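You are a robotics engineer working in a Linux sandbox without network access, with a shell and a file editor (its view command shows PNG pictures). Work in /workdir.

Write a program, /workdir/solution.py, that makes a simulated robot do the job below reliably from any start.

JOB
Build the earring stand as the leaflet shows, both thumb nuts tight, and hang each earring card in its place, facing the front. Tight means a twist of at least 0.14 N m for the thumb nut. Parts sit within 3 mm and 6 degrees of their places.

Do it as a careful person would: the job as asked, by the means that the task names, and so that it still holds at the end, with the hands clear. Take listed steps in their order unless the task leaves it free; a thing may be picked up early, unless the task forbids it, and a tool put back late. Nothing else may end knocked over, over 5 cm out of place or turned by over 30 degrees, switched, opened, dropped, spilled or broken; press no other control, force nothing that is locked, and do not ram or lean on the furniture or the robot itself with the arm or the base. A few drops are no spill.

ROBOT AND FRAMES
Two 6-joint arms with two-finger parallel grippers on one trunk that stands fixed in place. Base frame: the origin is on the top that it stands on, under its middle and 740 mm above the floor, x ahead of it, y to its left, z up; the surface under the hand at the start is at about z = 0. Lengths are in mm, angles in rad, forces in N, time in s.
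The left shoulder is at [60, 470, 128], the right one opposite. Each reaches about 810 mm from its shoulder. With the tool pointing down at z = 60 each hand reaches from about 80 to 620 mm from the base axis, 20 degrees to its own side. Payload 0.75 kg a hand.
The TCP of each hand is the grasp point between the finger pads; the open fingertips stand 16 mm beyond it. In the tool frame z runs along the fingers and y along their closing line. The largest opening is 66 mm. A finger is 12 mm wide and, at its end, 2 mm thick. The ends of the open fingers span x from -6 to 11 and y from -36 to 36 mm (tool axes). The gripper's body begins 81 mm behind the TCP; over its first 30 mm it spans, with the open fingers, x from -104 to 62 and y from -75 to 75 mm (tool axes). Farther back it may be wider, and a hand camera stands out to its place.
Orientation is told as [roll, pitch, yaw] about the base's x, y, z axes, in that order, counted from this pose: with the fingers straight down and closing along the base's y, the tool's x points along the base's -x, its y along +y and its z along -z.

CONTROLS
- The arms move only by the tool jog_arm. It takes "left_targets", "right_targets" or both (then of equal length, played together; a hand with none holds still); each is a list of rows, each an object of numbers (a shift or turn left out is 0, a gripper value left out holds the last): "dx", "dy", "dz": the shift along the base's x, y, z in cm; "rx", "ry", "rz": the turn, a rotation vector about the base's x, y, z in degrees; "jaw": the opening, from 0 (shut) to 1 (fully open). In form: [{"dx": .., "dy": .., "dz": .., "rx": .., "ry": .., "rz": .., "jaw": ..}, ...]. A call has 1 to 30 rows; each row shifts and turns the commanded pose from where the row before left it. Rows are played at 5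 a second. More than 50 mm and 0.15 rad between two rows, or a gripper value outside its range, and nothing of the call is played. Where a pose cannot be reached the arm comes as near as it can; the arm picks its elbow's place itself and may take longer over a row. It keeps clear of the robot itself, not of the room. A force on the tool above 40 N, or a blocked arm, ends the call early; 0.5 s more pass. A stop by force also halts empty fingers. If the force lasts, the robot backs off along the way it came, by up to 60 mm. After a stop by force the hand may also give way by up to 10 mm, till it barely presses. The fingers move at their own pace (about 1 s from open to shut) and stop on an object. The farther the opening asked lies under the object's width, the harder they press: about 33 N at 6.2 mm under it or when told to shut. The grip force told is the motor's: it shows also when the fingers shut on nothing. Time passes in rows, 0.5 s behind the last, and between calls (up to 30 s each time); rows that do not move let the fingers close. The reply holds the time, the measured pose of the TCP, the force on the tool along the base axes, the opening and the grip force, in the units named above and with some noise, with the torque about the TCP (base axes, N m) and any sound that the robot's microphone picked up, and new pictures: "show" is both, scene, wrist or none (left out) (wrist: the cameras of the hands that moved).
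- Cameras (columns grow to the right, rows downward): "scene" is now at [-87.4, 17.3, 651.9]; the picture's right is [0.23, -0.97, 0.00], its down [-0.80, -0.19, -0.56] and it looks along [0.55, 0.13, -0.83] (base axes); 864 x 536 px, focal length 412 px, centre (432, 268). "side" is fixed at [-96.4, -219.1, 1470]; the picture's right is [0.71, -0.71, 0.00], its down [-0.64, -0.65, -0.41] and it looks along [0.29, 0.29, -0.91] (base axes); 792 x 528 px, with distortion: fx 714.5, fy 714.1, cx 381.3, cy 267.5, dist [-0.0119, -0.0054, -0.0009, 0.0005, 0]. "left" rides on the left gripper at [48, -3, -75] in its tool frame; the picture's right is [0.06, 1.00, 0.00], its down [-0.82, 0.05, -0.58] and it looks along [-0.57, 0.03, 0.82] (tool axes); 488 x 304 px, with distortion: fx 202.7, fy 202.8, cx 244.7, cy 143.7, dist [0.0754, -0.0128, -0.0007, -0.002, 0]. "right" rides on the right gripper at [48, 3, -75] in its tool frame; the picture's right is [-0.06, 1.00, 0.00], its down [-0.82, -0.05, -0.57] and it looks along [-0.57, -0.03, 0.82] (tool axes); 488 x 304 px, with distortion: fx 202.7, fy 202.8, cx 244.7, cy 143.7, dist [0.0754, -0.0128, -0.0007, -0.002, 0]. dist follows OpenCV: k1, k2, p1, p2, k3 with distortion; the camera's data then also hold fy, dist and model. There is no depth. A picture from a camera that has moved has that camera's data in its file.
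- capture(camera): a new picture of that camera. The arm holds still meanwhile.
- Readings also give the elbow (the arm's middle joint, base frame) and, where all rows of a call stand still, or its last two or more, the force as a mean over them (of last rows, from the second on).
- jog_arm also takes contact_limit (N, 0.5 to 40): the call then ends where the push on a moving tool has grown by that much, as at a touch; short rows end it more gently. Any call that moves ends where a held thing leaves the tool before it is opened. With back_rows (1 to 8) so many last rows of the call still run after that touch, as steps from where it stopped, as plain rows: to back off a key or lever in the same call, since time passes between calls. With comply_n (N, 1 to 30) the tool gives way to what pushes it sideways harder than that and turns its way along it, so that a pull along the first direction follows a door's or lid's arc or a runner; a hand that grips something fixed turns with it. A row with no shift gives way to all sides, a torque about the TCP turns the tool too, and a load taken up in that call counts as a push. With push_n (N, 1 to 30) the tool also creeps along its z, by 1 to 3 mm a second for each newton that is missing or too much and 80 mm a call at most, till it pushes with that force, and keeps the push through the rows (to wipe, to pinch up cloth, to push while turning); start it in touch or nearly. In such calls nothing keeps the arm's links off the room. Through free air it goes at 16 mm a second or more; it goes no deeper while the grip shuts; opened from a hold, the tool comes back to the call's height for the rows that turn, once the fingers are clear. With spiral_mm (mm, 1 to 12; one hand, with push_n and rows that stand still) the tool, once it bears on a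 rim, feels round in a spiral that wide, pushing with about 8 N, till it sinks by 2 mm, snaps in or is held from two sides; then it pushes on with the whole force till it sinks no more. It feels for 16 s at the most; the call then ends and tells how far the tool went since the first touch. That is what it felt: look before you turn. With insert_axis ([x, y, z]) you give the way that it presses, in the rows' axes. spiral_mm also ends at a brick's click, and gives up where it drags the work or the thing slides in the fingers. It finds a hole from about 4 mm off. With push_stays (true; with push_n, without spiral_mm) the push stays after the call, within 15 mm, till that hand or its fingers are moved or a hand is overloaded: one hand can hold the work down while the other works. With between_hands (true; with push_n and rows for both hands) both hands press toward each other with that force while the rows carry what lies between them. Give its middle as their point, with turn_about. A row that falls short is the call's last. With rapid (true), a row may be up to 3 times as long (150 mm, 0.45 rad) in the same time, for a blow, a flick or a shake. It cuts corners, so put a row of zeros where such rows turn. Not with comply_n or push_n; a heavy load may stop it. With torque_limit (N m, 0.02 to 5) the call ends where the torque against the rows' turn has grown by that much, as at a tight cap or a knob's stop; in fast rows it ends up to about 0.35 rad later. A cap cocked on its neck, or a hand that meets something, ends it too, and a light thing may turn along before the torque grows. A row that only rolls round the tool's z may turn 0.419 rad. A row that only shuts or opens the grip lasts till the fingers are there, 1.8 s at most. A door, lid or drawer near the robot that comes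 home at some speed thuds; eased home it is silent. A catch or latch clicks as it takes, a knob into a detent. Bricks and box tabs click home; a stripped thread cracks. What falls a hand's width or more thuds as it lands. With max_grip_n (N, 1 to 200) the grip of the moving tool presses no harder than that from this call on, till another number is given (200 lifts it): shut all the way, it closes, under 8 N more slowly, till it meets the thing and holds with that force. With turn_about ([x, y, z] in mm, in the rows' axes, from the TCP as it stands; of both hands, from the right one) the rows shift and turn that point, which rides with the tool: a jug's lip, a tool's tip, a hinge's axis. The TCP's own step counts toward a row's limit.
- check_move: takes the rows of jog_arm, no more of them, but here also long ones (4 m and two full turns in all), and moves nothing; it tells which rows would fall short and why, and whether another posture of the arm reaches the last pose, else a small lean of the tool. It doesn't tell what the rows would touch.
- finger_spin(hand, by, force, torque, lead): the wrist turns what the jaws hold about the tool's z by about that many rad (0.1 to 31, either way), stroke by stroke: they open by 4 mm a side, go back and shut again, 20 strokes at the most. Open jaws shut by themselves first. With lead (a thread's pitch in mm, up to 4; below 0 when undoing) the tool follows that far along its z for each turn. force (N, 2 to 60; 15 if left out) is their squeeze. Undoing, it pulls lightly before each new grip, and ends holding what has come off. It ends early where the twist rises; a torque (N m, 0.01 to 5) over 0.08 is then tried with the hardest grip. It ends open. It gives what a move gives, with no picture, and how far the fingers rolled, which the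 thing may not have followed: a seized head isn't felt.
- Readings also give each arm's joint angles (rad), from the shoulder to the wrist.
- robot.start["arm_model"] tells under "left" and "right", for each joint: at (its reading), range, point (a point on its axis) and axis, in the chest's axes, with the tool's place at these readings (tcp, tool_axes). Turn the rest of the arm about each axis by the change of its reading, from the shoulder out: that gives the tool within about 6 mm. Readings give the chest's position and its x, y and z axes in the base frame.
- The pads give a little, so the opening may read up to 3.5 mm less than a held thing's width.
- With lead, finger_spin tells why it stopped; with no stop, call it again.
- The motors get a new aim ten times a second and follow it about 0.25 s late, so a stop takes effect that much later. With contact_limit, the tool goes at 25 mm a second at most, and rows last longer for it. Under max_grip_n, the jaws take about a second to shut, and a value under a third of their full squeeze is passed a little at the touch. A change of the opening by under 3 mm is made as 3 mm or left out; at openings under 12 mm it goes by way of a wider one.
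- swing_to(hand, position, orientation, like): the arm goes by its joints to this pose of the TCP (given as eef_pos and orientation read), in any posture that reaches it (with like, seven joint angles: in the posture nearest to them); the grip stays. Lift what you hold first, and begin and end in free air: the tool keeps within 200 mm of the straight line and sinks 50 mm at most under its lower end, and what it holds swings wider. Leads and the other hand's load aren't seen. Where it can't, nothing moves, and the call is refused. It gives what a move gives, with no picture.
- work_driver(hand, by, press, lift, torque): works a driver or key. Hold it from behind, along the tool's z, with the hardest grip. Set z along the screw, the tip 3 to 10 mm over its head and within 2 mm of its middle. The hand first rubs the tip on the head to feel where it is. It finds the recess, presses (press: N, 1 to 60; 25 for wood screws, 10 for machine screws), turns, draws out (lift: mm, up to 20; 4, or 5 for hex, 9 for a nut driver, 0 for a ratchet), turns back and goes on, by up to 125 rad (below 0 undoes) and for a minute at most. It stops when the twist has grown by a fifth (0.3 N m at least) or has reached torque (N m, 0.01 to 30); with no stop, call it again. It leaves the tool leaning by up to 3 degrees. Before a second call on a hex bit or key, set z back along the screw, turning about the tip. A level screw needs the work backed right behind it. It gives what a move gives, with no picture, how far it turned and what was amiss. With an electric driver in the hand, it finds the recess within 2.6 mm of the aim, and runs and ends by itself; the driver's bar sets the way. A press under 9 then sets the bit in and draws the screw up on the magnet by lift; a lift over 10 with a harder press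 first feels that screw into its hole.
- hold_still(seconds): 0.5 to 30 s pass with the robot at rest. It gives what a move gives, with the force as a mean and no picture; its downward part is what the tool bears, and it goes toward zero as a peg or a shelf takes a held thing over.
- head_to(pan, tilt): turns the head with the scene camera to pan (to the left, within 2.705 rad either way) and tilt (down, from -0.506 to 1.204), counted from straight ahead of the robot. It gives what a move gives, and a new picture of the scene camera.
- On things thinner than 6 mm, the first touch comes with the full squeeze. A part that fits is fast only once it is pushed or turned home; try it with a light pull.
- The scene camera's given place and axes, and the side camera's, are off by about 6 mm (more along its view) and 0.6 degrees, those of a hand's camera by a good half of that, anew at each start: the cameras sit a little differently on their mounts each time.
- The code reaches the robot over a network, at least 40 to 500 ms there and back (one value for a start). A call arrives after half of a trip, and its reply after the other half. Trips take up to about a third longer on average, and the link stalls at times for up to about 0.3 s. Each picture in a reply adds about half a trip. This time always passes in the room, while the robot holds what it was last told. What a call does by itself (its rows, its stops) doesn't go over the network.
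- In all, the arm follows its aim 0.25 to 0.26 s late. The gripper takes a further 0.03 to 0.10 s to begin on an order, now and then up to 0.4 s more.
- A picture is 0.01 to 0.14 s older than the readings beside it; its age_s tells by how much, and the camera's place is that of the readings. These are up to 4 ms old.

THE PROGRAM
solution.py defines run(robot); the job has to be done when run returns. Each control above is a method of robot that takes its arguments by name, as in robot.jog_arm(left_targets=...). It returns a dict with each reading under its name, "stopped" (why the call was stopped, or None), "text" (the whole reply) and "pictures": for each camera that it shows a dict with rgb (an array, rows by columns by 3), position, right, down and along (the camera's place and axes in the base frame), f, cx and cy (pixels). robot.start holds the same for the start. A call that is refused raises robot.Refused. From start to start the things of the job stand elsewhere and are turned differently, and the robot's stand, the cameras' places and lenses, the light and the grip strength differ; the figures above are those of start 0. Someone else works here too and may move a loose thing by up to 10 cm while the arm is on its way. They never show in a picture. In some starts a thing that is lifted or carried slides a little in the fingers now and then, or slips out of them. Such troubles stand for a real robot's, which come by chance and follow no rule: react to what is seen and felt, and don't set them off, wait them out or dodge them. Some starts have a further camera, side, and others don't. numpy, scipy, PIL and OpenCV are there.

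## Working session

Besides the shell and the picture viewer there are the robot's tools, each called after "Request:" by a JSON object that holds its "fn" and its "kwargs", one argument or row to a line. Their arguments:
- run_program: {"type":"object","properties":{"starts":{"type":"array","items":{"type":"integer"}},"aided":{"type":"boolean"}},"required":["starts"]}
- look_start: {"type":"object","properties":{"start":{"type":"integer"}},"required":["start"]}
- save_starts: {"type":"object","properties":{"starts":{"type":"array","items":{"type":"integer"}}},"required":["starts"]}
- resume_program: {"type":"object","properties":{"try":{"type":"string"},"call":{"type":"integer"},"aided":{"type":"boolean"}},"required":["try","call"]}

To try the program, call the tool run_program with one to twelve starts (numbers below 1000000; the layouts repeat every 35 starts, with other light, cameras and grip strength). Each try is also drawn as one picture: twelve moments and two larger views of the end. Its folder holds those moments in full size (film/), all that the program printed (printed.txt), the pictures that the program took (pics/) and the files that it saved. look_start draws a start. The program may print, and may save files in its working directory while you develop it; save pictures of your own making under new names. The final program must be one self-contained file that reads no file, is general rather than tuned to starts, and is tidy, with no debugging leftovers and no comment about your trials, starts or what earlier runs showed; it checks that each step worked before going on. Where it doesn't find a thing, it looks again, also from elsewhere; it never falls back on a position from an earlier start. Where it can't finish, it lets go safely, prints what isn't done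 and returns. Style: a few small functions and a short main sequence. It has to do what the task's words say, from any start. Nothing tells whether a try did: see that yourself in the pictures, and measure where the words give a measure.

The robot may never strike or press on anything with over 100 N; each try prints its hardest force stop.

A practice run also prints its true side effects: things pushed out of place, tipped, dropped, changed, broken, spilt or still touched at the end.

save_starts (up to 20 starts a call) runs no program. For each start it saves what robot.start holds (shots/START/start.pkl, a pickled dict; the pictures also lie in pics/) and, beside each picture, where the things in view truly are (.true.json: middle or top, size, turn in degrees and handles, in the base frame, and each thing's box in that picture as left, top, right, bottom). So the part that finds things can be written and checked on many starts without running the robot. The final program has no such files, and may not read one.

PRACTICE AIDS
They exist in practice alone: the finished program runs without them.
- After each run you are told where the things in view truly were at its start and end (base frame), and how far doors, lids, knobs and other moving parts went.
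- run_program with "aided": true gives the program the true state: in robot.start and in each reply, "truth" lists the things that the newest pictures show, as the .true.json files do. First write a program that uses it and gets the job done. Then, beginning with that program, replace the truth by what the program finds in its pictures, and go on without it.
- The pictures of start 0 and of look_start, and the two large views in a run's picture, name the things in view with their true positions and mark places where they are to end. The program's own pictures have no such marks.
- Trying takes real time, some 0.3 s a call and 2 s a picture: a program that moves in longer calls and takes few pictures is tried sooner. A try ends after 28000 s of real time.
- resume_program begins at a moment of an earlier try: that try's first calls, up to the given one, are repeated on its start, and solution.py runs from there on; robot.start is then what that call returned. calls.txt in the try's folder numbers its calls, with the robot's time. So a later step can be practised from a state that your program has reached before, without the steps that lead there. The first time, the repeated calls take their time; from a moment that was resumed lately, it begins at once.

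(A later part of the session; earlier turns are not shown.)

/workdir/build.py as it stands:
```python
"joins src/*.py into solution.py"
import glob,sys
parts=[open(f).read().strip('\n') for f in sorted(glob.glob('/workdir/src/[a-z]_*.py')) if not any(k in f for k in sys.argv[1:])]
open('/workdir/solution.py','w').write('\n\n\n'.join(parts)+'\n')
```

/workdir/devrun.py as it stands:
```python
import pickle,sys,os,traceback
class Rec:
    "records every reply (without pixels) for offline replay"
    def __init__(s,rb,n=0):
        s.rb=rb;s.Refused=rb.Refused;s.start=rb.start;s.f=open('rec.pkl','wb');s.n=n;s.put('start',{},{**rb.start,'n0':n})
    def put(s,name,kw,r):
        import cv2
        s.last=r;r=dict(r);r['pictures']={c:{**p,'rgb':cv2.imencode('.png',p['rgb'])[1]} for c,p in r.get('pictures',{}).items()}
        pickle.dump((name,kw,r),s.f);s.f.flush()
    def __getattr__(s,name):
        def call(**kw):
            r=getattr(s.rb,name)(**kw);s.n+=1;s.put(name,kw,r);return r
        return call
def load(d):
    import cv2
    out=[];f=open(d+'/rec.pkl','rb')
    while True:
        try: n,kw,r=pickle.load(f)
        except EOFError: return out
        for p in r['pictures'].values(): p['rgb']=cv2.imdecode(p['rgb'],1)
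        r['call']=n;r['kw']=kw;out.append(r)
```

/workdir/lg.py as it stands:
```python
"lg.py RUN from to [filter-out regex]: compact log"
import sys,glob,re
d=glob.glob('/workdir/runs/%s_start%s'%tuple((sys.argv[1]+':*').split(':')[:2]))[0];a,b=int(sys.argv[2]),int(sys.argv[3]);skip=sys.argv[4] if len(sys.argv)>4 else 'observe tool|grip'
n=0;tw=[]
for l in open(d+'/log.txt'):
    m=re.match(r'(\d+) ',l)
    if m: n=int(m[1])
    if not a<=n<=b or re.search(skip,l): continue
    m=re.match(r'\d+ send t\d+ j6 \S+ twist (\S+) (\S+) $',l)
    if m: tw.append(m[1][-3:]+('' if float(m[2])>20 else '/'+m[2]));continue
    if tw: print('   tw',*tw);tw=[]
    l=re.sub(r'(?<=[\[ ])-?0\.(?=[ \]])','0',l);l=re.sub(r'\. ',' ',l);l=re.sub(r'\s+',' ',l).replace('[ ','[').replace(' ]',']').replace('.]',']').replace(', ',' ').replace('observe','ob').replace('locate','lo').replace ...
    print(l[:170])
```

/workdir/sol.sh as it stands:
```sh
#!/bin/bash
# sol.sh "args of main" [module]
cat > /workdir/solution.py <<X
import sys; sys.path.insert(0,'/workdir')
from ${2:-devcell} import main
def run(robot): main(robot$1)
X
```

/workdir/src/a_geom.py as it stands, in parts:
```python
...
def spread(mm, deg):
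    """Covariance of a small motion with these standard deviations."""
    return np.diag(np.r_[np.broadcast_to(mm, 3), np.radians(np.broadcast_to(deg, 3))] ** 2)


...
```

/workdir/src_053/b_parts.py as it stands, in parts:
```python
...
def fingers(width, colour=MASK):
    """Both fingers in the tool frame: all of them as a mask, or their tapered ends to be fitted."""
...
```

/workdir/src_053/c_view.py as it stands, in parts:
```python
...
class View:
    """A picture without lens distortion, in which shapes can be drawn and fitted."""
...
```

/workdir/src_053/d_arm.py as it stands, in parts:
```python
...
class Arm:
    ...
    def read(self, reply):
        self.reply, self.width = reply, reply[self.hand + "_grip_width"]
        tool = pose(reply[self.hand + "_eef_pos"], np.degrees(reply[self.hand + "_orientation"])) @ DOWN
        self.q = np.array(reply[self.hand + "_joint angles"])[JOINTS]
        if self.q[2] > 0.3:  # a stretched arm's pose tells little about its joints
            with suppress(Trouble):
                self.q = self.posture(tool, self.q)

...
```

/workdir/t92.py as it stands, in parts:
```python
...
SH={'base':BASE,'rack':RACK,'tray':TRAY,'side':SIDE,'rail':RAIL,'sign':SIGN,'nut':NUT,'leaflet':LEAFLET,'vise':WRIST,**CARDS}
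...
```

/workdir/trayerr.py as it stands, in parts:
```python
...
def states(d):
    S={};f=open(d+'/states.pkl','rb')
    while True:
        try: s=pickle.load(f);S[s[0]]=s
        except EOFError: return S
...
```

```bash
cd /workdir && cat solution.py; python3 build.py && python3 names.py; sed -n 1,40p tr.py | cut -c1-250
```

```text
import sys; sys.path.insert(0,'/workdir')
from exp_vise import main
def run(robot): main(robot,{81: ([0, 1, 4, 5, 6, 7, 8, 9], {9: 9999}), 85: ([0, 1, 4, 5, 6, 7, 8, 9, 10, 11], {11: 9999}), 41: ([0, 1, 4, 5, 6, 7, 8, 9, 10], {10: 9999}), 83: ([0, 1, 4, 5, 6, 7, 8, 9, 10, 11, 12, 13, 14, 15], {15: 9999}), 87: ([0, 1, 4, 5, 6, 7, 8, 9, 10, 11, 12, 13, 14, 15, 16], {16: 9999}), 88: ([0, 1, 4, 5, 6, 7, 8, 9, 10, 11, 12, 13, 14, 15, 16, 17], {17: 9999}), 78: ([0, 1, 4, 5, 6, 7, 8, 9, 10, 11, 12, 13, 14, 15], {15: 9999}), 90: ([0, 1, 4, 5, 6, 7, 8, 9, 10, 11, 12, 13, 14, 15, 16, 17, 18, 19, 20], {20: 9999}), 92: ([0, 1, 4, 5, 6, 7, 8, 9, 10, 11, 12, 13, 14, 15, 16, 17, 18, 19, 20, 21], {21: 9999}), 84: ([0, 1, 4, 5, 6, 7, 8, 9], {9: 9999}), 93: ([0, 1, 4, 5, 6, 7, 8, 9], {9: (30, 78, 194)}), 91: ([0, 1, 4, 5, 6, 7, 8, 9, 10], {10: (-20, 14, 112)})})
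undefined set()
unused ['__add__']
2357 lines; long: 0
"tr.py RUN:START from to : true poses of raised parts in the stand frame, when they change"
from dev import *
from devrun import load
d=sys.argv[1];d=glob.glob('runs/%03d_start%s'%(int(d.split(':')[0]),d.split(':')[1]))[0];L=load(d);old={};S=None
for n,r in enumerate(L):
    T=r.get('truth') or []
    for t in T:
        if t['name']=='earring stand base': S=inv(pose(t['centre'][:2]+[0],(0,0,t['yaw'])));yaw=t['yaw']
    if not int(sys.argv[2])<=n<=int(sys.argv[3]) or not T: continue
    out=[]
    for t in T:
        p=place(S,t['centre'])
        if t['name'] in('card rail','stall sign','earring card') and (abs(p[:2]).max()<120 or t['name']!='earring card'):
            v=np.r_[p,(t['yaw']-yaw+90)%180-90,t['tilt']];k=t['name'][-4:]
            if not any(kk==k and (abs(v-w)<(1.1,1.6,1.1,1.5,9)).all() for (kk,_),w in old.items()):
                for key in [key for key,w in old.items() if key[0]==k and norm(w[:3]-p)<12]: del old[key]
                old[k,len(old)+n*100]=v;out.append('%s(%.1f %.0f %.0f y%.0f t%.0f)'%(k,*v))
    if out: print(n,*out)
```

```bash
cd /workdir && ./sol.sh ",{78:(range(16),{15:9999}),90:(range(21),{20:9999}),87:(range(17),{16:9999}),41:(range(11),{10:9999}),93:(range(10),{9:(30,78,194)}),84:(range(10),{9:9999})}" exp_vise
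```

```text
(no output)
```

Request:
{"fn": "run_program", "kwargs": {
  "starts": [78,90,87,41,93,84],
  "aided": true
}}

```text
start 78: the program ran to its end; ended at 1644 s after 706 calls; force stops 0; side effects: none; picture: runs/054_start78/film.png
truly, at the start (base frame, mm): earring stand base middle [341.0, 205.0, 18.0], turned -11.0 degrees; stepped side middle [423.0, 513.0, 84.0], turned -98.0 degrees; stepped side middle [418.0, 474.0, 84.0], turned -98.0 degrees; card rail middle [395.0, 362.0, 32.0], turned -8.0 degrees; card rail middle [398.0, 387.0, 32.0], turned -8.0 degrees; card rail middle [402.0, 413.0, 32.0], turned -8.0 degrees; stall sign middle [405.0, 439.0, 45.0], turned -8.0 degrees; earring card middle [414.0, -40.0, 31.0], turned -88.0 degrees; earring card middle [356.0, 14.0, 31.0], turned -88.0 degrees; earring card middle [472.0, -94.0, 31.0], turned -88.0 degrees; earring card middle [360.0, -98.0, 31.0], turned -88.0 degrees; earring card middle [412.0, 16.0, 31.0], turned -88.0 degrees; earring card middle [470.0, -38.0, 31.0], turned -88.0 degrees; earring card middle [416.0, -96.0, 31.0], turned -88.0 degrees; earring card middle [358.0, -42.0, 31.0], turned -88.0 degrees; earring card middle [468.0, 18.0, 31.0], turned -88.0 degrees
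truly, at the end (base frame, mm): earring stand base middle [343.0, 208.0, 18.0], turned -11.0 degrees; stepped side middle [260.0, 224.0, 84.0], turned -10.0 degrees; stepped side middle [427.0, 195.0, 84.0], turned -10.0 degrees; card rail middle [339.0, 184.0, 74.0], turned -10.0 degrees; card rail middle [346.0, 221.0, 102.0], turned -10.0 degrees; card rail middle [353.0, 259.0, 130.0], turned -10.0 degrees; stall sign middle [357.0, 284.0, 171.0], turned -10.0 degrees; earring card middle [227.0, -6.0, 31.0], turned -100.0 degrees; earring card middle [301.0, 267.0, 117.0], turned -10.0 degrees; earring card middle [273.0, -69.0, 31.0], turned -100.0 degrees; earring card middle [295.0, 230.0, 89.0], turned -10.0 degrees; earring card middle [238.0, 50.0, 31.0], turned -100.0 degrees; earring card middle [283.0, -16.0, 31.0], turned -100.0 degrees; earring card middle [403.0, 249.0, 117.0], turned -10.0 degrees; earring card middle [351.0, 259.0, 117.0], turned -10.0 degrees; earring card middle [292.0, 38.0, 31.0], turned -100.0 degrees
['2: 7 (left hand): the held thing left the tool', '15:injected drop', '15:the teal is not between the fingers', 'DONE', 'side 2.2/0 rail 0.8/0 sign 1.0/0 card 94.6/1']

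start 90: the program ran to its end; ended at 2119 s after 912 calls; force stops 0; side effects: none; picture: runs/054_start90/film.png
truly, at the start (base frame, mm): earring stand base middle [345.0, 184.0, 18.0], turned -86.0 degrees; stepped side middle [282.0, 501.0, 84.0], turned -78.0 degrees; stepped side middle [291.0, 462.0, 84.0], turned -78.0 degrees; card rail middle [306.0, 348.0, 32.0], turned 12.0 degrees; card rail middle [301.0, 374.0, 32.0], turned 12.0 degrees; card rail middle [295.0, 399.0, 32.0], turned 12.0 degrees; stall sign middle [290.0, 425.0, 45.0], turned 12.0 degrees; earring card middle [415.0, -37.0, 31.0], turned -94.0 degrees; earring card middle [363.0, 23.0, 31.0], turned -94.0 degrees; earring card middle [468.0, -96.0, 31.0], turned -94.0 degrees; earring card middle [356.0, -89.0, 31.0], turned -94.0 degrees; earring card middle [419.0, 19.0, 31.0], turned -94.0 degrees; earring card middle [471.0, -40.0, 31.0], turned -94.0 degrees; earring card middle [412.0, -92.0, 31.0], turned -94.0 degrees; earring card middle [359.0, -33.0, 31.0], turned -94.0 degrees; earring card middle [475.0, 16.0, 31.0], turned -94.0 degrees
truly, at the end (base frame, mm): earring stand base middle [338.0, 186.0, 18.0], turned -88.0 degrees; stepped side middle [338.0, 272.0, 84.0], turned -88.0 degrees; stepped side middle [342.0, 102.0, 84.0], turned -88.0 degrees; card rail middle [314.0, 186.0, 74.0], turned -88.0 degrees; card rail middle [352.0, 187.0, 102.0], turned -88.0 degrees; card rail middle [390.0, 188.0, 130.0], turned -88.0 degrees; stall sign middle [416.0, 189.0, 171.0], turned -88.0 degrees; earring card middle [312.0, 238.0, 61.0], turned -88.0 degrees; earring card middle [388.0, 240.0, 117.0], turned -88.0 degrees;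 earring card middle [231.0, -81.0, 31.0], turned -94.0 degrees; earring card middle [350.0, 239.0, 89.0], turned -88.0 degrees; earring card middle [351.0, 187.0, 89.0], turned -88.0 degrees; earring card middle [353.0, 135.0, 89.0], turned -88.0 degrees; earring card middle [391.0, 135.0, 117.0], turned -88.0 degrees; earring card middle [389.0, 189.0, 117.0], turned -88.0 degrees; earring card middle [238.0, 25.0, 31.0], turned -94.0 degrees
['20:injected drop', '20: 2 (left hand): the held thing left the tool', '20:the right hand does not get hold of the pink', 'DONE', 'side 1.4/0 rail 0.8/0 sign 0.3/0 card 47.0/4']

start 87: the program ran to its end; ended at 1376 s after 639 calls; force stops 0; side effects: none; picture: runs/054_start87/film.png
truly, at the start (base frame, mm): earring stand base middle [354.0, 229.0, 18.0], turned -91.0 degrees; stepped side middle [285.0, 542.0, 84.0], turned -95.0 degrees; stepped side middle [281.0, 502.0, 84.0], turned -95.0 degrees; card rail middle [263.0, 389.0, 32.0], turned -5.0 degrees; card rail middle [266.0, 415.0, 32.0], turned -5.0 degrees; card rail middle [268.0, 441.0, 32.0], turned -5.0 degrees; stall sign middle [270.0, 467.0, 45.0], turned -5.0 degrees; earring card middle [381.0, 5.0, 31.0], turned -91.0 degrees; earring card middle [326.0, 63.0, 31.0], turned -91.0 degrees; earring card middle [436.0, -52.0, 31.0], turned -91.0 degrees; earring card middle [324.0, -49.0, 31.0], turned -91.0 degrees; earring card middle [382.0, 61.0, 31.0], turned -91.0 degrees; earring card middle [437.0, 4.0, 31.0], turned -91.0 degrees; earring card middle [380.0, -51.0, 31.0], turned -91.0 degrees; earring card middle [325.0, 7.0, 31.0], turned -91.0 degrees; earring card middle [438.0, 60.0, 31.0], turned -91.0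 degrees
truly, at the end (base frame, mm): earring stand base middle [353.0, 228.0, 18.0], turned -90.0 degrees; stepped side middle [354.0, 313.0, 84.0], turned -89.0 degrees; stepped side middle [356.0, 143.0, 84.0], turned -89.0 degrees; card rail middle [329.0, 228.0, 74.0], turned -89.0 degrees; card rail middle [367.0, 228.0, 102.0], turned -89.0 degrees; card rail middle [405.0, 229.0, 130.0], turned -89.0 degrees; stall sign middle [431.0, 229.0, 171.0], turned -89.0 degrees; earring card middle [236.0, 2.0, 31.0], turned -90.0 degrees; earring card middle [404.0, 280.0, 117.0], turned -89.0 degrees; earring card middle [292.0, -52.0, 31.0], turned -90.0 degrees; earring card middle [366.0, 280.0, 89.0], turned -89.0 degrees; earring card middle [366.0, 229.0, 89.0], turned -90.0 degrees; earring card middle [292.0, 3.0, 31.0], turned -90.0 degrees; earring card middle [405.0, 177.0, 117.0], turned -89.0 degrees; earring card middle [404.0, 228.0, 117.0], turned -89.0 degrees; earring card middle [291.0, 58.0, 31.0], turned -90.0 degrees
['3:a nut is not where it was', '16:injected drop', 'DONE', 'side 1.0/0 rail 1.0/0 sign 1.0/0 card 70.7/1']

start 41: the program ran to its end; ended at 1450 s after 756 calls; force stops 0; side effects: none; picture: runs/054_start41/film.png
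truly, at the start (base frame, mm): earring stand base middle [371.0, 186.0, 18.0], turned 4.0 degrees; stepped side middle [301.0, 486.0, 84.0], turned -99.0 degrees; stepped side middle [294.0, 447.0, 84.0], turned -99.0 degrees; card rail middle [268.0, 335.0, 32.0], turned -9.0 degrees; card rail middle [272.0, 361.0, 32.0], turned -9.0 degrees; card rail middle [276.0, 387.0, 32.0], turned -9.0 degrees; stall sign middle [280.0, 412.0, 45.0], turned -9.0 degrees; earring card middle [431.0, -12.0, 31.0], turned -92.0 degrees; earring card middle [377.0, 46.0, 31.0], turned -92.0 degrees; earring card middle [484.0, -71.0, 31.0], turned -92.0 degrees; earring card middle [372.0, -66.0, 31.0], turned -92.0 degrees; earring card middle [433.0, 43.0, 31.0], turned -92.0 degrees; earring card middle [487.0, -15.0, 31.0], turned -92.0 degrees; earring card middle [428.0, -68.0, 31.0], turned -92.0 degrees; earring card middle [375.0, -10.0, 31.0], turned -92.0 degrees; earring card middle [489.0, 41.0, 31.0], turned -92.0 degrees
truly, at the end (base frame, mm): earring stand base middle [363.0, 195.0, 18.0], turned 2.0 degrees; stepped side middle [279.0, 194.0, 84.0], turned 2.0 degrees; stepped side middle [448.0, 201.0, 84.0], turned 2.0 degrees; card rail middle [365.0, 172.0, 74.0], turned -178.0 degrees; card rail middle [363.0, 209.0, 102.0], turned 2.0 degrees; card rail middle [362.0, 247.0, 130.0], turned 2.0 degrees; stall sign middle [361.0, 274.0, 171.0], turned 2.0 degrees; earring card middle [217.0, -4.0, 31.0], turned -92.0 degrees; earring card middle [310.0, 245.0, 117.0], turned 2.0 degrees; earring card middle [272.0, -60.0, 31.0], turned -92.0 degrees; earring card middle [159.0, -60.0, 31.0], turned -92.0 degrees; earring card middle [219.0, 52.0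, 31.0], turned -92.0 degrees; earring card middle [273.0, -6.0, 31.0], turned -92.0 degrees; earring card middle [215.0, -61.0, 31.0], turned -92.0 degrees; earring card middle [361.0, 248.0, 117.0], turned 2.0 degrees; earring card middle [275.0, 48.0, 31.0], turned -92.0 degrees
['10:injected drop', '10:the cream is not between the fingers', '10:the cream is not between the fingers', 'DONE', 'side 1.0/0 rail 1.5/7 sign 1.3/0 card 108.9/7']

start 93: the program ran to its end; ended at 1030 s after 458 calls; force stops 0; side effects: none; picture: runs/054_start93/film.png
truly, at the start (base frame, mm): earring stand base middle [343.0, 199.0, 18.0], turned 174.0 degrees; stepped side middle [305.0, 521.0, 84.0], turned -92.0 degrees; stepped side middle [304.0, 481.0, 84.0], turned -92.0 degrees; card rail middle [292.0, 368.0, 32.0], turned -2.0 degrees; card rail middle [293.0, 394.0, 32.0], turned -2.0 degrees; card rail middle [294.0, 420.0, 32.0], turned -2.0 degrees; stall sign middle [295.0, 446.0, 45.0], turned -2.0 degrees; earring card middle [386.0, -20.0, 31.0], turned -83.0 degrees; earring card middle [323.0, 29.0, 31.0], turned -83.0 degrees; earring card middle [448.0, -69.0, 31.0], turned -83.0 degrees; earring card middle [337.0, -83.0, 31.0], turned -83.0 degrees; earring card middle [379.0, 35.0, 31.0], turned -83.0 degrees; earring card middle [441.0, -13.0, 31.0], turned -83.0 degrees; earring card middle [393.0, -76.0, 31.0], turned -83.0 degrees; earring card middle [330.0, -27.0, 31.0], turned -83.0 degrees; earring card middle [435.0, 42.0, 31.0], turned -83.0 degrees
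truly, at the end (base frame, mm): earring stand base middle [335.0, 202.0, 18.0], turned 176.0 degrees; stepped side middle [420.0, 195.0, 84.0], turned 176.0 degrees; stepped side middle [250.0, 205.0, 84.0], turned 176.0 degrees; card rail middle [337.0, 226.0, 74.0], turned -4.0 degrees; card rail middle [335.0, 188.0, 102.0], turned -3.0 degrees; card rail middle [332.0, 150.0, 130.0], turned -3.0 degrees; stall sign middle [331.0, 124.0, 171.0], turned -3.0 degrees; earring card middle [189.0, -37.0, 31.0], turned -85.0 degrees; earring card middle [384.0, 147.0, 117.0], turned 177.0 degrees; earring card middle [250.0, -87.0, 31.0], turned -85.0 degrees; earring card middle [138.0, -98.0, 31.0], turned -85.0 degrees; earring card middle [183.0, 19.0, 31.0], turned -86.0 degrees; earring card middle [245.0, -32.0, 31.0], turned -85.0 degrees; earring card middle [194.0, -93.0, 31.0], turned -85.0 degrees; earring card middle [130.0, -42.0, 31.0], turned -85.0 degrees; earring card middle [240.0, 22.0, 31.0], turned -85.0 degrees
['DONE', 'side 1.0/0 rail 1.0/0 sign 1.5/0 card 141.0/0']

start 84: the program ran to its end; ended at 1285 s after 609 calls; force stops 0; side effects: none; picture: runs/054_start84/film.png
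truly, at the start (base frame, mm): earring stand base middle [269.0, 210.0, 18.0], turned -177.0 degrees; stepped side middle [413.0, 518.0, 84.0], turned -93.0 degrees; stepped side middle [411.0, 478.0, 84.0], turned -93.0 degrees; card rail middle [397.0, 364.0, 32.0], turned -3.0 degrees; card rail middle [399.0, 390.0, 32.0], turned -3.0 degrees; card rail middle [400.0, 416.0, 32.0], turned -3.0 degrees; stall sign middle [401.0, 442.0, 45.0], turned -3.0 degrees; earring card middle [421.0, -20.0, 31.0], turned -95.0 degrees; earring card middle [370.0, 40.0, 31.0], turned -95.0 degrees; earring card middle [472.0, -81.0, 31.0], turned -95.0 degrees; earring card middle [360.0, -71.0, 31.0], turned -95.0 degrees; earring card middle [425.0, 36.0, 31.0], turned -95.0 degrees; earring card middle [476.0, -25.0, 31.0], turned -95.0 degrees; earring card middle [416.0, -76.0, 31.0], turned -95.0 degrees; earring card middle [365.0, -15.0, 31.0], turned -95.0 degrees; earring card middle [481.0, 31.0, 31.0], turned -95.0 degrees
truly, at the end (base frame, mm): earring stand base middle [264.0, 208.0, 18.0], turned -175.0 degrees; stepped side middle [349.0, 214.0, 84.0], turned -175.0 degrees; stepped side middle [179.0, 198.0, 84.0], turned -175.0 degrees; card rail middle [262.0, 232.0, 74.0], turned 5.0 degrees; card rail middle [265.0, 194.0, 102.0], turned 5.0 degrees; card rail middle [269.0, 156.0, 130.0], turned 5.0 degrees; stall sign middle [271.0, 130.0, 171.0], turned 5.0 degrees; earring card middle [184.0, -24.0, 31.0], turned -89.0 degrees; earring card middle [322.0, 162.0, 117.0], turned -175.0 degrees; earring card middle [241.0, -80.0, 31.0], turned -89.0 degrees; earring card middle [129.0, -81.0, 31.0], turned -89.0 degrees; earring card middle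 [183.0, 32.0, 31.0], turned -89.0 degrees; earring card middle [240.0, -24.0, 31.0], turned -89.0 degrees; earring card middle [185.0, -80.0, 31.0], turned -89.0 degrees; earring card middle [125.0, -25.0, 31.0], turned -89.0 degrees; earring card middle [239.0, 32.0, 31.0], turned -89.0 degrees
['9:injected drop', 'DONE', 'side 0.8/0 rail 0.5/7 sign 0.4/0 card 141.4/7']
```

```bash
cd /workdir && cp -r src src_054 && for s in 78 90 87 41 93 84; do echo == $s; grep -E "PLAN|MOVE |HOLD|NEAR|Trouble|HOOKED" runs/054_start$s/log.txt | sed -E 's/\[[-0-9., ]{40,}\]//' | cut -c1-190; done
```

```text
== 78
56 Trouble: a move was cut short: stopped in row 7 (left hand): the held thing left the tool; the commanded pose is now the measured one
91 NEAR nut 5  [347.  82.   5.] tilt 180 TRUE None
91 PLAN for nut at [  26. -118.    5.] z [-0.  0. -1.] y [-1.   0.2  0. ]
91 PLAN [] None ('pick', 21.2) 1s
91 HOLD 21.2 [-0.  0.  8.] 45 41.75421755345371 False
116 NEAR nut 5 [0.89, 0.7, 0.75, 0.75] [246.  39.  10.] tilt 90 TRUE None
116 PLAN for nut at [ -63. -180.   10.] z [-0.  1.  0.] y [0.4 0.  0.9]
116 PLAN [] None ('pick', 21.2) 2s
116 HOLD 21.2 [0. 1. 9.] 30 18.136225234466714 False
141 NEAR nut 5 [1.02, 0.72, 0.72, 1.03] [249.  35.   6.] tilt 7 TRUE None
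583 Trouble: injected drop
618 NEAR teal 5  [272. 101.   8.] tilt 79 TRUE (array([ 0., -1., -2.]), 81)
618 PLAN for teal at [ -51. -116.    8.] z [0.9 0.4 0.2] y [-0.   0.4 -0.9]
618 PLAN [] None ('pick', 50) 1s
633 HOLD 50 [-10.  -3. -23.] 14 15.788634740402664 (np.float64(7.600000000000021), 90)
667 NEAR teal 5 [1.31, 0.65, 0.86, 1.02] [201.  59. 256.] tilt 9 TRUE (array([-0., -1., -1.]), 9)
675 Trouble: the teal is not between the fingers
687 NEAR teal 5 [1.28, 0.68, 0.88, 0.7] [199.  60. 255.] tilt 9 TRUE (array([-0., -1., -0.]), 9)
== 90
601 Trouble: injected drop
636 NEAR pink 5  [306. 192.  16.] tilt 80 TRUE (array([-2.,  4., -3.]), 80)
636 PLAN for pink at [ -3. -31.  16.] z [-0.1  1.   0.2] y [-0.   0.2 -1. ]
636 PLAN [('rail', -24, 'rack', [36.0, -8.0, 22.0])] None ('pick', 36) 20s
636 MOVE rail rack [36. -8. 22.]
651 Trouble: a move was cut short: stopped in row 2 (left hand): the held thing left the tool; the commanded pose is now the measured one
686 NEAR rail 5  [285. 432.  39.] tilt 0 TRUE (array([-4.,  4., -1.]), 0)
728 NEAR pink 5  [306. 192.  17.] tilt 80 TRUE (array([-2.,  4., -2.]), 80)
728 PLAN for pink at [ -3. -30.  17.] z [-0.1  1.   0.2] y [-0.   0.2 -1. ]
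728 PLAN [] ('push', array([ 44., -76.,   0.]), 36) None 5s
761 NEAR pink 5  [203. 140.   2.] tilt 80 TRUE (array([-1.,  3., -1.]), 80)
761 PLAN for pink at [  45. -135.    2.] z [0.5 0.8 0.2] y [ 0.1  0.2 -1. ]
761 PLAN [] None ('pick', 36) 1s
761 HOLD 36 [ 0. -2. -3.] 5 11.702403442021312 (np.float64(0.0), -75)
779 MOVE rail stand [  0. -24.  64.]
815 NEAR pink 5  [371. -36.   1.] tilt 79 TRUE (array([ 0.,  4., -2.]), 80)
815 PLAN for pink at [227.  26.   1.] z [-0.9 -0.5  0.2] y [-0.2 -0.1 -1. ]
815 PLAN [] None ('pick', 36) 2s
830 HOLD 36 [ 0. -2. -3.] 4 8.223750765648559 (np.float64(0.0), -75)
852 Trouble: the right hand does not get hold of the pink
892 NEAR pink 5 [1.15, 0.64, 0.66, 0.9] [184.  65. 257.] tilt 9 TRUE (array([-2.,  2.,  1.]), 9)
== 87
173 Trouble: a nut is not where it was
209 NEAR nut 5  [235. 134.   6.] tilt 3 TRUE None
531 Trouble: injected drop
566 NEAR cream 5  [276. 218.  22.] tilt 87 TRUE (array([-6., -0.,  1.]), 85)
566 PLAN for cream at [  9. -71.  22.] z [-0.8 -0.6  0.1] y [0. 0. 1.]
566 PLAN [] None ('pick', 36) 1s
581 HOLD 36 [ 0. -2. -3.] 12 11.977771377214786 (np.float64(0.0), 75)
617 NEAR cream 5 [1.17, 0.41, 0.58, 0.83] [201.  54. 263.] tilt 2 TRUE (array([-9.,  1.,  1.]), 2)
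== 41
609 Trouble: injected drop
644 NEAR cream 5  [243. 107.  12.] tilt 56 TRUE (array([-2., -0., -1.]), 57)
644 PLAN for cream at [-121.  -84.   12.] z [0.8 0.2 0.6] y [ 0.5  0.1 -0.8]
644 PLAN [] None ('pick', 36) 1s
659 HOLD 36 [ 0. -1. -3.] 4 15.176238087522169 (np.float64(0.0), -60)
694 NEAR cream 5 [1.23, 0.44, 0.33, 0.89] [226.  49. 256.] tilt 1 TRUE (array([-4., -1.,  1.]), 1)
702 Trouble: the cream is not between the fingers
714 NEAR cream 5 [1.19, 0.32, 0.43, 0.87] [227.  49. 253.] tilt 1 TRUE (array([-4., -1.,  0.]), 1)
723 Trouble: the cream is not between the fingers
735 NEAR cream 5 [1.16, 0.07, 0.31, 0.91] [227.  49. 254.] tilt 1 TRUE (array([-4.,  0., -0.]), 1)
== 93
408 HOOKED
418 NEAR black 0  [-10. -28.  29.] tilt 134 TRUE (array([-140.,   14.,   -2.]), 4)
442 NEAR black 5  [303. 123. 171.] tilt 0 TRUE (array([ 4., -3.,  0.]), 0)
== 84
504 Trouble: injected drop
539 NEAR black 5  [319. 115.  13.] tilt 107 TRUE (array([-3., -3., -0.]), 110)
539 PLAN for black at [-50.  94.  13.] z [-0.   1.  -0.3] y [ 0.  -0.3 -1. ]
539 PLAN [] None ('pick', 36) 1s
554 HOLD 36 [ 0. -1. -3.] 17 15.52737666316913 (np.float64(2.036736730693573), -90)
589 NEAR black 5 [1.32, 0.71, 0.9, 1.06] [217.  56. 250.] tilt 4 TRUE (array([-2., -3.,  1.]), 3)
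```

```bash
cd /workdir && python3 lg.py 54:78 667 700 observe | cut -c1-170; echo; python3 lg.py 54:41 694 748 'observe|rows' | cut -c1-170; echo;  python3 lg.py 54:90 838 860 observe | cut -c1-170
```

```text
Traceback (most recent call last):
  File "/workdir/lg.py", line 3, in <module>
    d=glob.glob('/workdir/runs/%s_start%s'%tuple((sys.argv[1]+':*').split(':')[:2]))[0];a,b=int(sys.argv[2]),int(sys.argv[3]);skip=sys.argv[4] if len(sys.argv)>4 else 'observe tool|grip'
      ~~~~~~~~~~~~~~~~~~~~~~~~~~~~~~~~~~~~~~~~~~~~~~~~~~~~~~~~~~~~~~~~~~~~~~~~~~~~~~^^^
IndexError: list index out of range
Traceback (most recent call last):
  File "/workdir/lg.py", line 3, in <module>
    d=glob.glob('/workdir/runs/%s_start%s'%tuple((sys.argv[1]+':*').split(':')[:2]))[0];a,b=int(sys.argv[2]),int(sys.argv[3]);skip=sys.argv[4] if len(sys.argv)>4 else 'observe tool|grip'
      ~~~~~~~~~~~~~~~~~~~~~~~~~~~~~~~~~~~~~~~~~~~~~~~~~~~~~~~~~~~~~~~~~~~~~~~~~~~~~~^^^
IndexError: list index out of range
Traceback (most recent call last):
  File "/workdir/lg.py", line 3, in <module>
    d=glob.glob('/workdir/runs/%s_start%s'%tuple((sys.argv[1]+':*').split(':')[:2]))[0];a,b=int(sys.argv[2]),int(sys.argv[3]);skip=sys.argv[4] if len(sys.argv)>4 else 'observe tool|grip'
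      ~~~~~~~~~~~~~~~~~~~~~~~~~~~~~~~~~~~~~~~~~~~~~~~~~~~~~~~~~~~~~~~~~~~~~~~~~~~~~~^^^
IndexError: list index out of range
```

```bash
cd /workdir && python3 lg.py 054:78 667 700 observe | cut -c1-150; echo; python3 lg.py 054:41 694 748 'observe|rows' | cut -c1-150; echo;  python3 lg.py 054:90 842 856 observe | cut -c1-150
```

```text
667 NEAR teal 5 [1.31 0.65 0.86 1.02] [201 59 256] tilt 9 TRUE (array([-0. -1. -1]) 9) 
668 t1565 r29 [195 57 310] err [-1.1 -0.2 -0.6] [0 0 0.3] F [1.1 -4.0 2.7] w 25.5 
669 card teal stray True [0 0 0 0 0 0] 
670 t1567 r3 [196 60 305] err [-1.6 0.6 1.1] [-0.1 -0.2 -0.2] F [-0.6 2.6 -1.7] w 25.5 
671 t1568 r1 [196 59 304] err [-1.3 0 0.2] [-0.1 -0.2 -0.3] F [-1.4 2.0 -2.5] w 25.5 
672 t1570 r2 [197 59 293] err [-1 -0.7 -0.3] [-0.2 0.1 -0.2] F [1.7 -3.5 1.8] w 25.5 
673 t1571 r1 [198 59 295] err [0.2 0.1 1.4] [0.1 -0.1 0.4] F [-1.3 3.4 -2.4] w 25.5 
674 grip (0 200) 0.0 25.8 
675 grip (25.5,) 25.1 0.1 
675 Trouble: the teal is not between the fingers 
676 t1576 r4 [200 58 321] err [0.2 -0.3 1.6] [0 -0.1 0] F [-0.7 4.3 -2.3] w 25.1 
677 grip (0,) 0.8 33.2 
677 FAR [] 
678 t1580 r12 [232 66 336] err [-1.9 -0.8 0.7] [-0.1 -0.1 0] F [-0.8 1.7 -0.7] w 65.7 
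680 t1585 r10 [220 92 336] err [-0.5 0.9 0.2] [-0.1 0 0] F [1.7 -2.9 2.2] w 65.7 
682 t1590 r13 [181 88 336] err [-0.8 0.5 0.6] [0 -0.2 -0.1] F [1.1 -2.0 1.6] w 65.7 
684 t1594 r10 [169 61 336] err [-0.3 -0.2 -0.4] [-0.1 -0.2 -0.2] F [-0.4 3.9 -3.2] w 65.7 
686 t1599 r12 [194 43 340] err [-1 -1.1 0.5] [-0.3 0.1 0] F [-1.2 3.2 -3.5] w 65.7 
687 NEAR teal 5 [1.28 0.68 0.88 0.7] [199 60 255] tilt 9 TRUE (array([-0. -1. 0]) 9) 
688 t1608 r29 [194 58 308] err [-0.4 -0.4 -1] [-0.1 0.1 0.2] F [0.7 -3.6 2.4] w 25.5 
689 card teal stray True [-0.1 0 0 -0.1 0 0] 
690 t1611 r3 [196 60 302] err [0.1 0.4 -0.4] [0 0 -0.4] F [-0.9 1.8 -1.7] w 25.5 
691 t1612 r2 [197 59 291] err [0.4 -0.6 -1.5] [0.4 0.2 -0.3] F [1.3 -3.8 1.5] w 25.5 
692 grip (0 200) 7.2 33.2 
693 grip (40,) 39.9 0.1 
694 t1619 r11 [197 59 305] err [0.1 -0.3 -1.5] [0.2 0.1 -0.2] F [-1.1 3.0 -1.9] w 6.8 
695 t1620 r2 [198 59 313] err [0.6 0.1 0.2] [0.3 0 0] F [-0.7 3.9 -2.8] w 6.8 
696 grip (40,) 39.9 0.1 
697 r t1623 r6 [200 -11 230] err [-0.2 1.6 -8.1] [0.5 -0.2 -1.5] F [0.9 1.6 -0.1] w 39.9 
699 t1632 r14 [296 217 144] err [-0.8 -0.4 -1.9] [-0.1 -0.1 0.1] F [-0.4 0.7 0.7] w 6.8 
700 card teal tool False [0 0 0 0 0 0] 

694 NEAR cream 5 [1.23 0.44 0.33 0.89] [226 49 256] tilt 1 TRUE (array([-4. -1. 1]) 1) 
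696 card cream stray True [0 0 0 -0.1 0 0.1] 
701 send t1338 j6 -37 twist -0.04 0.0 stopped in row 2 (left hand): the held thing left the tool; the commanded p 
701 grip (0 200) 0.0 15.5 
702 grip (25.7,) 26.0 0.1 
702 Trouble: the cream is not between the fingers 
704 grip (0,) 1.1 19.6 
704 FAR [] 
714 NEAR cream 5 [1.19 0.32 0.43 0.87] [227 49 253] tilt 1 TRUE (array([-4. -1. 0]) 1) 
716 card cream stray True [0 -0.1 0 0 0 -0.1] 
722 grip (0 200) 0.0 15.7 
723 grip (26.0,) 26.0 0.1 
723 Trouble: the cream is not between the fingers 
725 grip (0,) 1.1 20.3 
725 FAR [] 
735 NEAR cream 5 [1.16 0.07 0.31 0.91] [227 49 254] tilt 1 TRUE (array([-4. 0. 0]) 1) 
737 card cream stray True [0 0 0.1 0 0 0] 
742 grip (0 200) 7.0 20.3 
743 grip (40,) 40.0 0.0 
746 grip (40,) 40.0 0.1 

842 lo pink tool True 0.28/70 [-0.1 -2.1 -4.9 42.3 0 -0.5] 
843 t1970 r12 [173 136 284] err [-1.6 0 0.3] [-0.1 -0.1 -0.1] F [0.9 -2.2 1.3] w 35.8 
844 lo pink tool True 0.66/42 [-0.1 -0.3 0.1 0.4 0.2 0.4] 
845 grip (24,) 24.4 0.1 
848 t1979 r5 [160 93 274] err [-1.3 -0.1 -0.2] [0.3 0 -0.2] F [-0.2 2.8 -1.5] w 35.8 
849 t1980 r4 [156 70 274] err [-0.2 0.3 0.5] [0.2 0 -0.2] F [-0.2 1.9 -0.4] w 35.8 
850 grip (0,) 0.0 23.7 
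851 grip (24,) 23.9 0.0 
852 t1986 r7 [169 137 278] err [-1.2 -0.7 2.3] [0.1 0 -0.2] F [0.1 -1.8 1.0] w 35.8 
852 Trouble: the right hand does not get hold of the pink 
853 t1987 r4 [164 137 302] err [0.6 -0.4 -0.5] [0.1 0.2 0.2] F [-0.5 1.3 -2.4] w 35.8 
854 grip (23.9,) 23.9 0.1 
856 t1991 r9 [299 296 300] err [-0.1 1.6 -0.2] [0.1 0.1 0.1] F [-0.8 0.0 -1.5] w 35.8 
```

```bash
cd /workdir && python3 - <<'EOF'
import glob,re
import numpy as np
tray=[]
for f in sorted(glob.glob('runs/04[5-9]_*/log.txt')+glob.glob('runs/05*/log.txt')):
    L=open(f).read().split('\n');src=None
    for i,l in enumerate(L):
        m=re.match(r'(\d+) +(card|locate) (black|cream|teal|pink) (stray|tray|tool|stand) (True|False) (?:[\d./]+ )?\[(.*)\]',l)
        if m and m[4]!='tool': src=m[4];w=[]
        g=re.match(r'\d+ grip \(0, 200\) ([\d.]+)',l)
        if g and src: 
            w.append(float(g[1]))
            if src=='stray' and not 6.35<w[-1]<7.85: print(f[5:-8],l)
        if m and m[4]=='tool' and src and w:
            v=np.array(m[6].split(),float)
            if src=='stray': print(f[5:-8],m[1],w,m[5],v[:3])
            elif src=='tray' and m[5]=='True': tray.append(v[:3])
            src=None
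tray=np.array(tray);print(len(tray),tray.mean(0),tray.std(0),np.percentile(tray[:,2],[1,5,50,95,99]))
EOF
```

```text
045_start4 657 [7.0] True [ 0.  -0.1  0.4]
045_start7 587 [7.0] True [-0.3  0.   0.7]
045_start7 667 [6.8] True [-1.5  0.1 -0.8]
045_start7 791 [7.2] True [ 0.1 -0.3  0.6]
045_start7 882 [7.0] True [-0.6 -0.3 -0. ]
045_start7 959 [7.0] True [ 0.7 -0.  -1.2]
045_start7 1040 [7.0] True [ 0.2 -0.2  0.8]
048_start92 653 [7.0] True [2.3 0.3 0.4]
050_start2 772 [7.3] True [ 0.1  0.  -0.5]
050_start34 736 [7.2] True [-0.1 -0.2 -0.4]
053_start41 535 [7.3] True [-0.2  0.   0.4]
053_start83 476 [7.2] True [-0.2  0.2  0. ]
053_start85 354 [7.0] True [-0.2 -0.2  0.8]
053_start88 469 [7.0] True [-1.2 -0.1 -1.1]
053_start88 605 [7.5] True [ 0.  -0.1  1.3]
053_start88 682 [7.0] True [ 0.7 -0.1 -0.8]
054_start41 701 grip (0, 200) 0.0 15.5
054_start41 722 grip (0, 200) 0.0 15.7
054_start41 750 [7.0] True [ 0.3 -0.1 -0.2]
054_start78 674 grip (0, 200) 0.0 25.8
054_start78 700 [7.2] False [0. 0. 0.]
054_start84 603 [7.3] True [ 0.5  0.  -0.3]
054_start87 632 [7.0] True [ 0.1 -0.1 -0.1]
054_start90 905 [7.6] True [ 0.5 -0.1  0.6]
054_start93 451 [7.0] True [ 0.3 -0.1 -0.1]
446 [ 0.23318386 -0.03475336  0.07174888] [1.09619079 0.41521328 0.74382968] [-1.655 -1.1    0.1    1.2    1.655]
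```

```bash
cd /workdir && python3 lg.py 054:41 695 704 'xxx' | cut -c1-150; python3 lg.py 054:41 715 723 'xxx' | cut -c1-150; python3 lg.py 054:41 736 743 'xxx' | cut -c1-150; cat ov.py | head -30; python3 - <<'EOF'
from dev import *
from devrun import load
L=load('runs/054_start41')
for n in (693,696,705,716,726,737):
    for k in range(n,n+3):
        T=[t for t in L[k].get('truth') or [] if t['centre'][2]>200]
        if T: print(k,[(t['centre'],t['yaw'],t['tilt']) for t in T]);break
EOF
```

```text
695 t1331 r29 [228 43 312] err [1.6 -0.6 -1.8] [0.2 -0.1 0.2] F [0.7 -3.2 2.6] w 25.7 
696 ob stray 0.70 [-3.3 -0.6 -5.5] [1.9 -1.2 -0.6] 
696 card cream stray True [0 0 0 -0.1 0 0.1] 
697 t1333 r1 [228 45 305] err [-0.2 -1.8 -1.8] [0 -0.1 0.2] F [1.6 -5.3 2.2] w 25.7 
698 t1334 r1 [228 46 306] err [0.3 0 -1.4] [0 -0.1 0.2] F [0.8 -3.8 1.5] w 25.7 
699 t1335 r2 [229 44 296] err [1.1 -2 -1.4] [0.1 -0.1 0.1] F [1.1 -4.5 1.6] w 25.7 
700 t1336 r1 [228 46 296] err [0.5 -0.3 -0.7] [0 -0.1 0.1] F [2.1 -4.4 1.8] w 25.7 
701 send t1338 j6 -37 twist -0.04 0.0 stopped in row 2 (left hand): the held thing left the tool; the commanded p 
701 grip (0 200) 0.0 15.5 
702 grip (25.7,) 26.0 0.1 
702 Trouble: the cream is not between the fingers 
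703 t1341 r5 [229 44 322] err [0.7 -1.2 0.5] [0.2 0.1 0.1] F [-2.0 2.4 -2.0] w 26.0 
704 grip (0,) 1.1 19.6 
704 FAR [] 
715 t1374 r29 [228 46 312] err [-0.4 1.3 -0.2] [0.1 -0.2 0] F [1.3 -3.3 2.6] w 26.0 
716 ob stray 0.68 [-3.8 -1.2 -11.5] [3.2 -0.7 -0.6] 
716 card cream stray True [0 -0.1 0 0 0 -0.1] 
717 t1376 r1 [227 49 313] err [-1.7 0.9 1.5] [0.1 0 0] F [-2.3 3.3 -2.8] w 26.0 
718 t1377 r1 [229 47 308] err [-0.1 -0.8 -3.5] [0.2 0 0.2] F [1.1 -0.8 2.3] w 26.0 
719 t1378 r1 [228 48 313] err [-0.6 0.5 1.6] [0.1 0 0.2] F [-0.9 4.6 -2.7] w 26.0 
720 t1379 r2 [228 48 300] err [-0.7 0.8 -1.3] [0 0 0.1] F [2.0 -4.6 2.5] w 26.0 
721 t1380 r1 [229 47 301] err [-0.2 -0.3 -0.1] [0.3 0.1 0.1] F [-1.5 3.9 -1.9] w 26.0 
722 grip (0 200) 0.0 15.7 
723 grip (26.0,) 26.0 0.1 
723 Trouble: the cream is not between the fingers 
736 t1416 r29 [230 45 312] err [1.7 1 -0.6] [0.1 0 0] F [1.8 -4.6 2.6] w 26.0 
737 ob stray 0.70 [-2.9 -0.5 -7.2] [2.2 -1 -0.4] 
737 card cream stray True [0 0 0.1 0 0 0] 
738 t1418 r1 [229 46 309] err [0.4 0 2] [-0.2 -0.1 0.3] F [1.5 -2.4 2.0] w 26.0 
739 t1420 r2 [230 47 296] err [0.8 1.1 -0.9] [0.2 0 0.2] F [1.7 -4.3 1.9] w 26.0 
740 t1421 r1 [230 47 299] err [0.8 1 1.5] [-0.1 -0.1 -0.2] F [-1.5 3.4 -2.3] w 26.0 
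741 t1422 r1 [229 45 296] err [-0.4 -1.3 -1.1] [-0.1 -0.1 -0.1] F [0.7 -1.3 1.6] w 26.0 
742 grip (0 200) 7.0 20.3 
743 grip (40,) 40.0 0.0 
"ov.py RUN [calls...] : hand pictures with the program's belief drawn over them"
from dev import *
from devrun import load
d=glob.glob('runs/%s_start%s'%tuple((sys.argv[1]+':*').split(':')[:2]))[0];args=[a for a in sys.argv[2:] if '=' not in a];opt=dict(a.split('=') for a in sys.argv[2:] if '=' in a)
S={};f=open(d+'/states.pkl','rb')
while True:
    try: s=pickle.load(f);S[s[0]]=s
    except EOFError: break
L=load(d);n0=L[0].get('n0',0)
SH={'vise':fingers(24.4,RUBBER),'base':BASE,'rack':RACK,'tray':TRAY,'side':SIDE,'rail':RAIL,'sign':SIGN,'nut':NUT,**CARDS}
ims=[];s=int(opt.get('s',2));crop=eval(opt.get('crop','None'))
for n in ([int(a) for a in args] or sorted(S)):
    r=L[n-n0]
    if n in S and 'left' in r['pictures']:
        _,cam,tool_,w,parts=S[n];v=View(r['pictures']['left']);v.pose=cam;B=[(SH[k],inv(cam)@m) for k,fr,m in parts if k in SH]
        d_=v.draw(B+[(fingers(w),inv(cam)@tool_)])
        im=cv2.resize(np.clip(v.rgb*float(opt.get('g',1.2)),0,255).astype(np.uint8),None,fx=s,fy=s,interpolation=cv2.INTER_CUBIC)
        for (sh,m),(k,fr,_) in zip(B,[p for p in parts if p[0] in SH]):
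            if opt.get('raw'): break
            for u in v.pixels(place(m,v.edge_points(sh,m,d_,step=3 if s<4 else 1.5)[0])):
                x,y=np.rint((u+.5)*s-.5).astype(int)
                if 0<=x<im.shape[1]-1 and 0<=y<im.shape[0]-1: im[y:y+1+(s>2),x:x+1+(s>2)]=(255,0,255) if fr=='tool' else (0,255,255)
        im=im[::-1,::-1]
    elif not r['pictures']: continue
    else:
        k=list(r['pictures'])[0];im=r['pictures'][k]['rgb'];im=cv2.resize(im if k=='scene' else im[::-1,::-1],None,fx=s,fy=s,interpolation=cv2.INTER_CUBIC)
    if crop: im=im[crop[1]*s:crop[3]*s,crop[0]*s:crop[2]*s]
    im=im.copy();cv2.putText(im,str(n),(3,20),0,.7,(255,0,0),2);ims.append(im)
save(tile(ims,int(opt.get('c',2))))
693 [([230.0, 50.0, 255.0], 72.0, 1)]
696 [([230.0, 50.0, 254.0], 72.0, 1)]
705 [([230.0, 50.0, 253.0], 72.0, 1)]
716 [([231.0, 50.0, 253.0], 72.0, 1)]
726 [([231.0, 49.0, 254.0], 72.0, 1)]
737 [([231.0, 49.0, 254.0], 72.0, 1)]
```

```bash
cd /workdir && export OMP_NUM_THREADS=1 OPENBLAS_NUM_THREADS=1 && cat > t96.py <<'EOF'
"offline: pull of the last look at a card in the vise"
from t92 import *
from devrun import load
import re
for f in sorted(glob.glob('runs/045_*/log.txt')+glob.glob('runs/05[034]*/log.txt')):
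    d=f[:-8];T=open(f).read()
    ns=[int(n) for n in re.findall(r'^(\d+) +(?:card|locate) (?:black|cream|teal|pink) stray',T,re.M)]
    if not ns: continue
    S={};g=open(d+'/states.pkl','rb')
    while True:
        try: s=pickle.load(g);S.setdefault(s[0],s)
        except EOFError: break
    L=load(d)
    for n in ns:
        k=max(int(p.split('_')[-1][:-4]) for p in glob.glob(d+'/search_*.pkl') if int(p.split('_')[-1][:-4])<n)
        D=pickle.load(open(d+'/search_%d.pkl'%k,'rb'));m=D['m']
        if m[2,3]<220 or n-k>3: continue
        _,cam,tool,w,parts=S[n];v=View(L[n]['pictures']['left']);v.pose=cam
        B=[(fingers(w),inv(cam)@tool)]+[(fingers(1,RUBBER)+WRIST if a=='vise' else SH[a],inv(cam)@mm) for a,fr,mm in parts if fr!='stray'];out=[]
        for mm,deg in ((1.5,1.5),(2.7,2.1),(4.6,2.6),(10,4.5)):
            ft=Fit(v,SH[D['name']],inv(cam)@m,spread(mm,deg),B);out.append('%.2f z%+.1f'%(ft.share,(cam@ft.pose-m)[2,3]))
        print(d[5:],n,D['name'],*out,sep='  ',flush=True)
EOF
python3 t96.py
```

```text
045_start4  643  cream  0.56 z-0.5  0.64 z-1.8  0.60 z-1.2  0.61 z+0.0
045_start7  778  black  0.48 z-0.9  0.50 z-1.9  0.51 z-3.0  0.51 z-3.7
045_start7  948  cream  0.48 z+0.2  0.50 z+3.4  0.54 z+8.9  0.46 z+12.1
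045_start7  1028  cream  0.57 z-0.5  0.59 z-0.7  0.59 z-1.1  0.60 z-1.5
045_start7  1111  cream  0.43 z-0.4  0.43 z-0.7  0.44 z-0.5  0.47 z-0.7
050_start2  757  pink  0.72 z-0.4  0.75 z+0.4  0.78 z+0.8  0.79 z+4.6
050_start34  725  pink  0.64 z-0.9  0.62 z-0.8  0.62 z-1.3  0.61 z-1.9
053_start41  524  cream  0.71 z+0.1  0.73 z+0.5  0.71 z+0.7  0.70 z+0.6
053_start83  465  teal  0.71 z-0.1  0.75 z-0.8  0.75 z-1.6  0.70 z-2.8
053_start85  343  black  0.57 z+1.2  0.57 z+2.0  0.56 z+2.4  0.60 z+3.6
053_start88  455  cream  0.73 z+0.6  0.76 z+2.3  0.74 z+3.5  0.75 z+4.6
053_start88  594  cream  0.74 z-0.9  0.75 z-1.3  0.75 z-1.6  0.73 z-1.3
053_start88  667  cream  0.67 z+0.3  0.69 z+1.9  0.69 z+1.4  0.65 z+5.8
054_start41  696  cream  0.66 z+0.7  0.67 z+2.1  0.72 z+3.3  0.64 z+9.7
054_start41  716  cream  0.57 z+1.0  0.61 z+2.3  0.69 z+8.0  0.75 z+11.3
054_start41  737  cream  0.62 z+1.1  0.66 z+2.7  0.72 z+7.1  0.66 z+10.4
054_start78  669  teal  0.55 z+0.3  0.56 z+1.9  0.62 z+5.0  0.61 z+7.0
054_start78  689  teal  0.56 z+1.0  0.56 z+3.2  0.58 z+6.1  0.61 z+8.0
054_start84  591  black  0.58 z+0.3  0.60 z+0.4  0.59 z+1.2  0.59 z+4.3
054_start87  619  cream  0.59 z+0.5  0.65 z+1.1  0.67 z+1.0  0.66 z+12.4
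054_start90  894  pink  0.70 z-0.3  0.67 z-0.4  0.66 z-0.8  0.69 z-0.6
```

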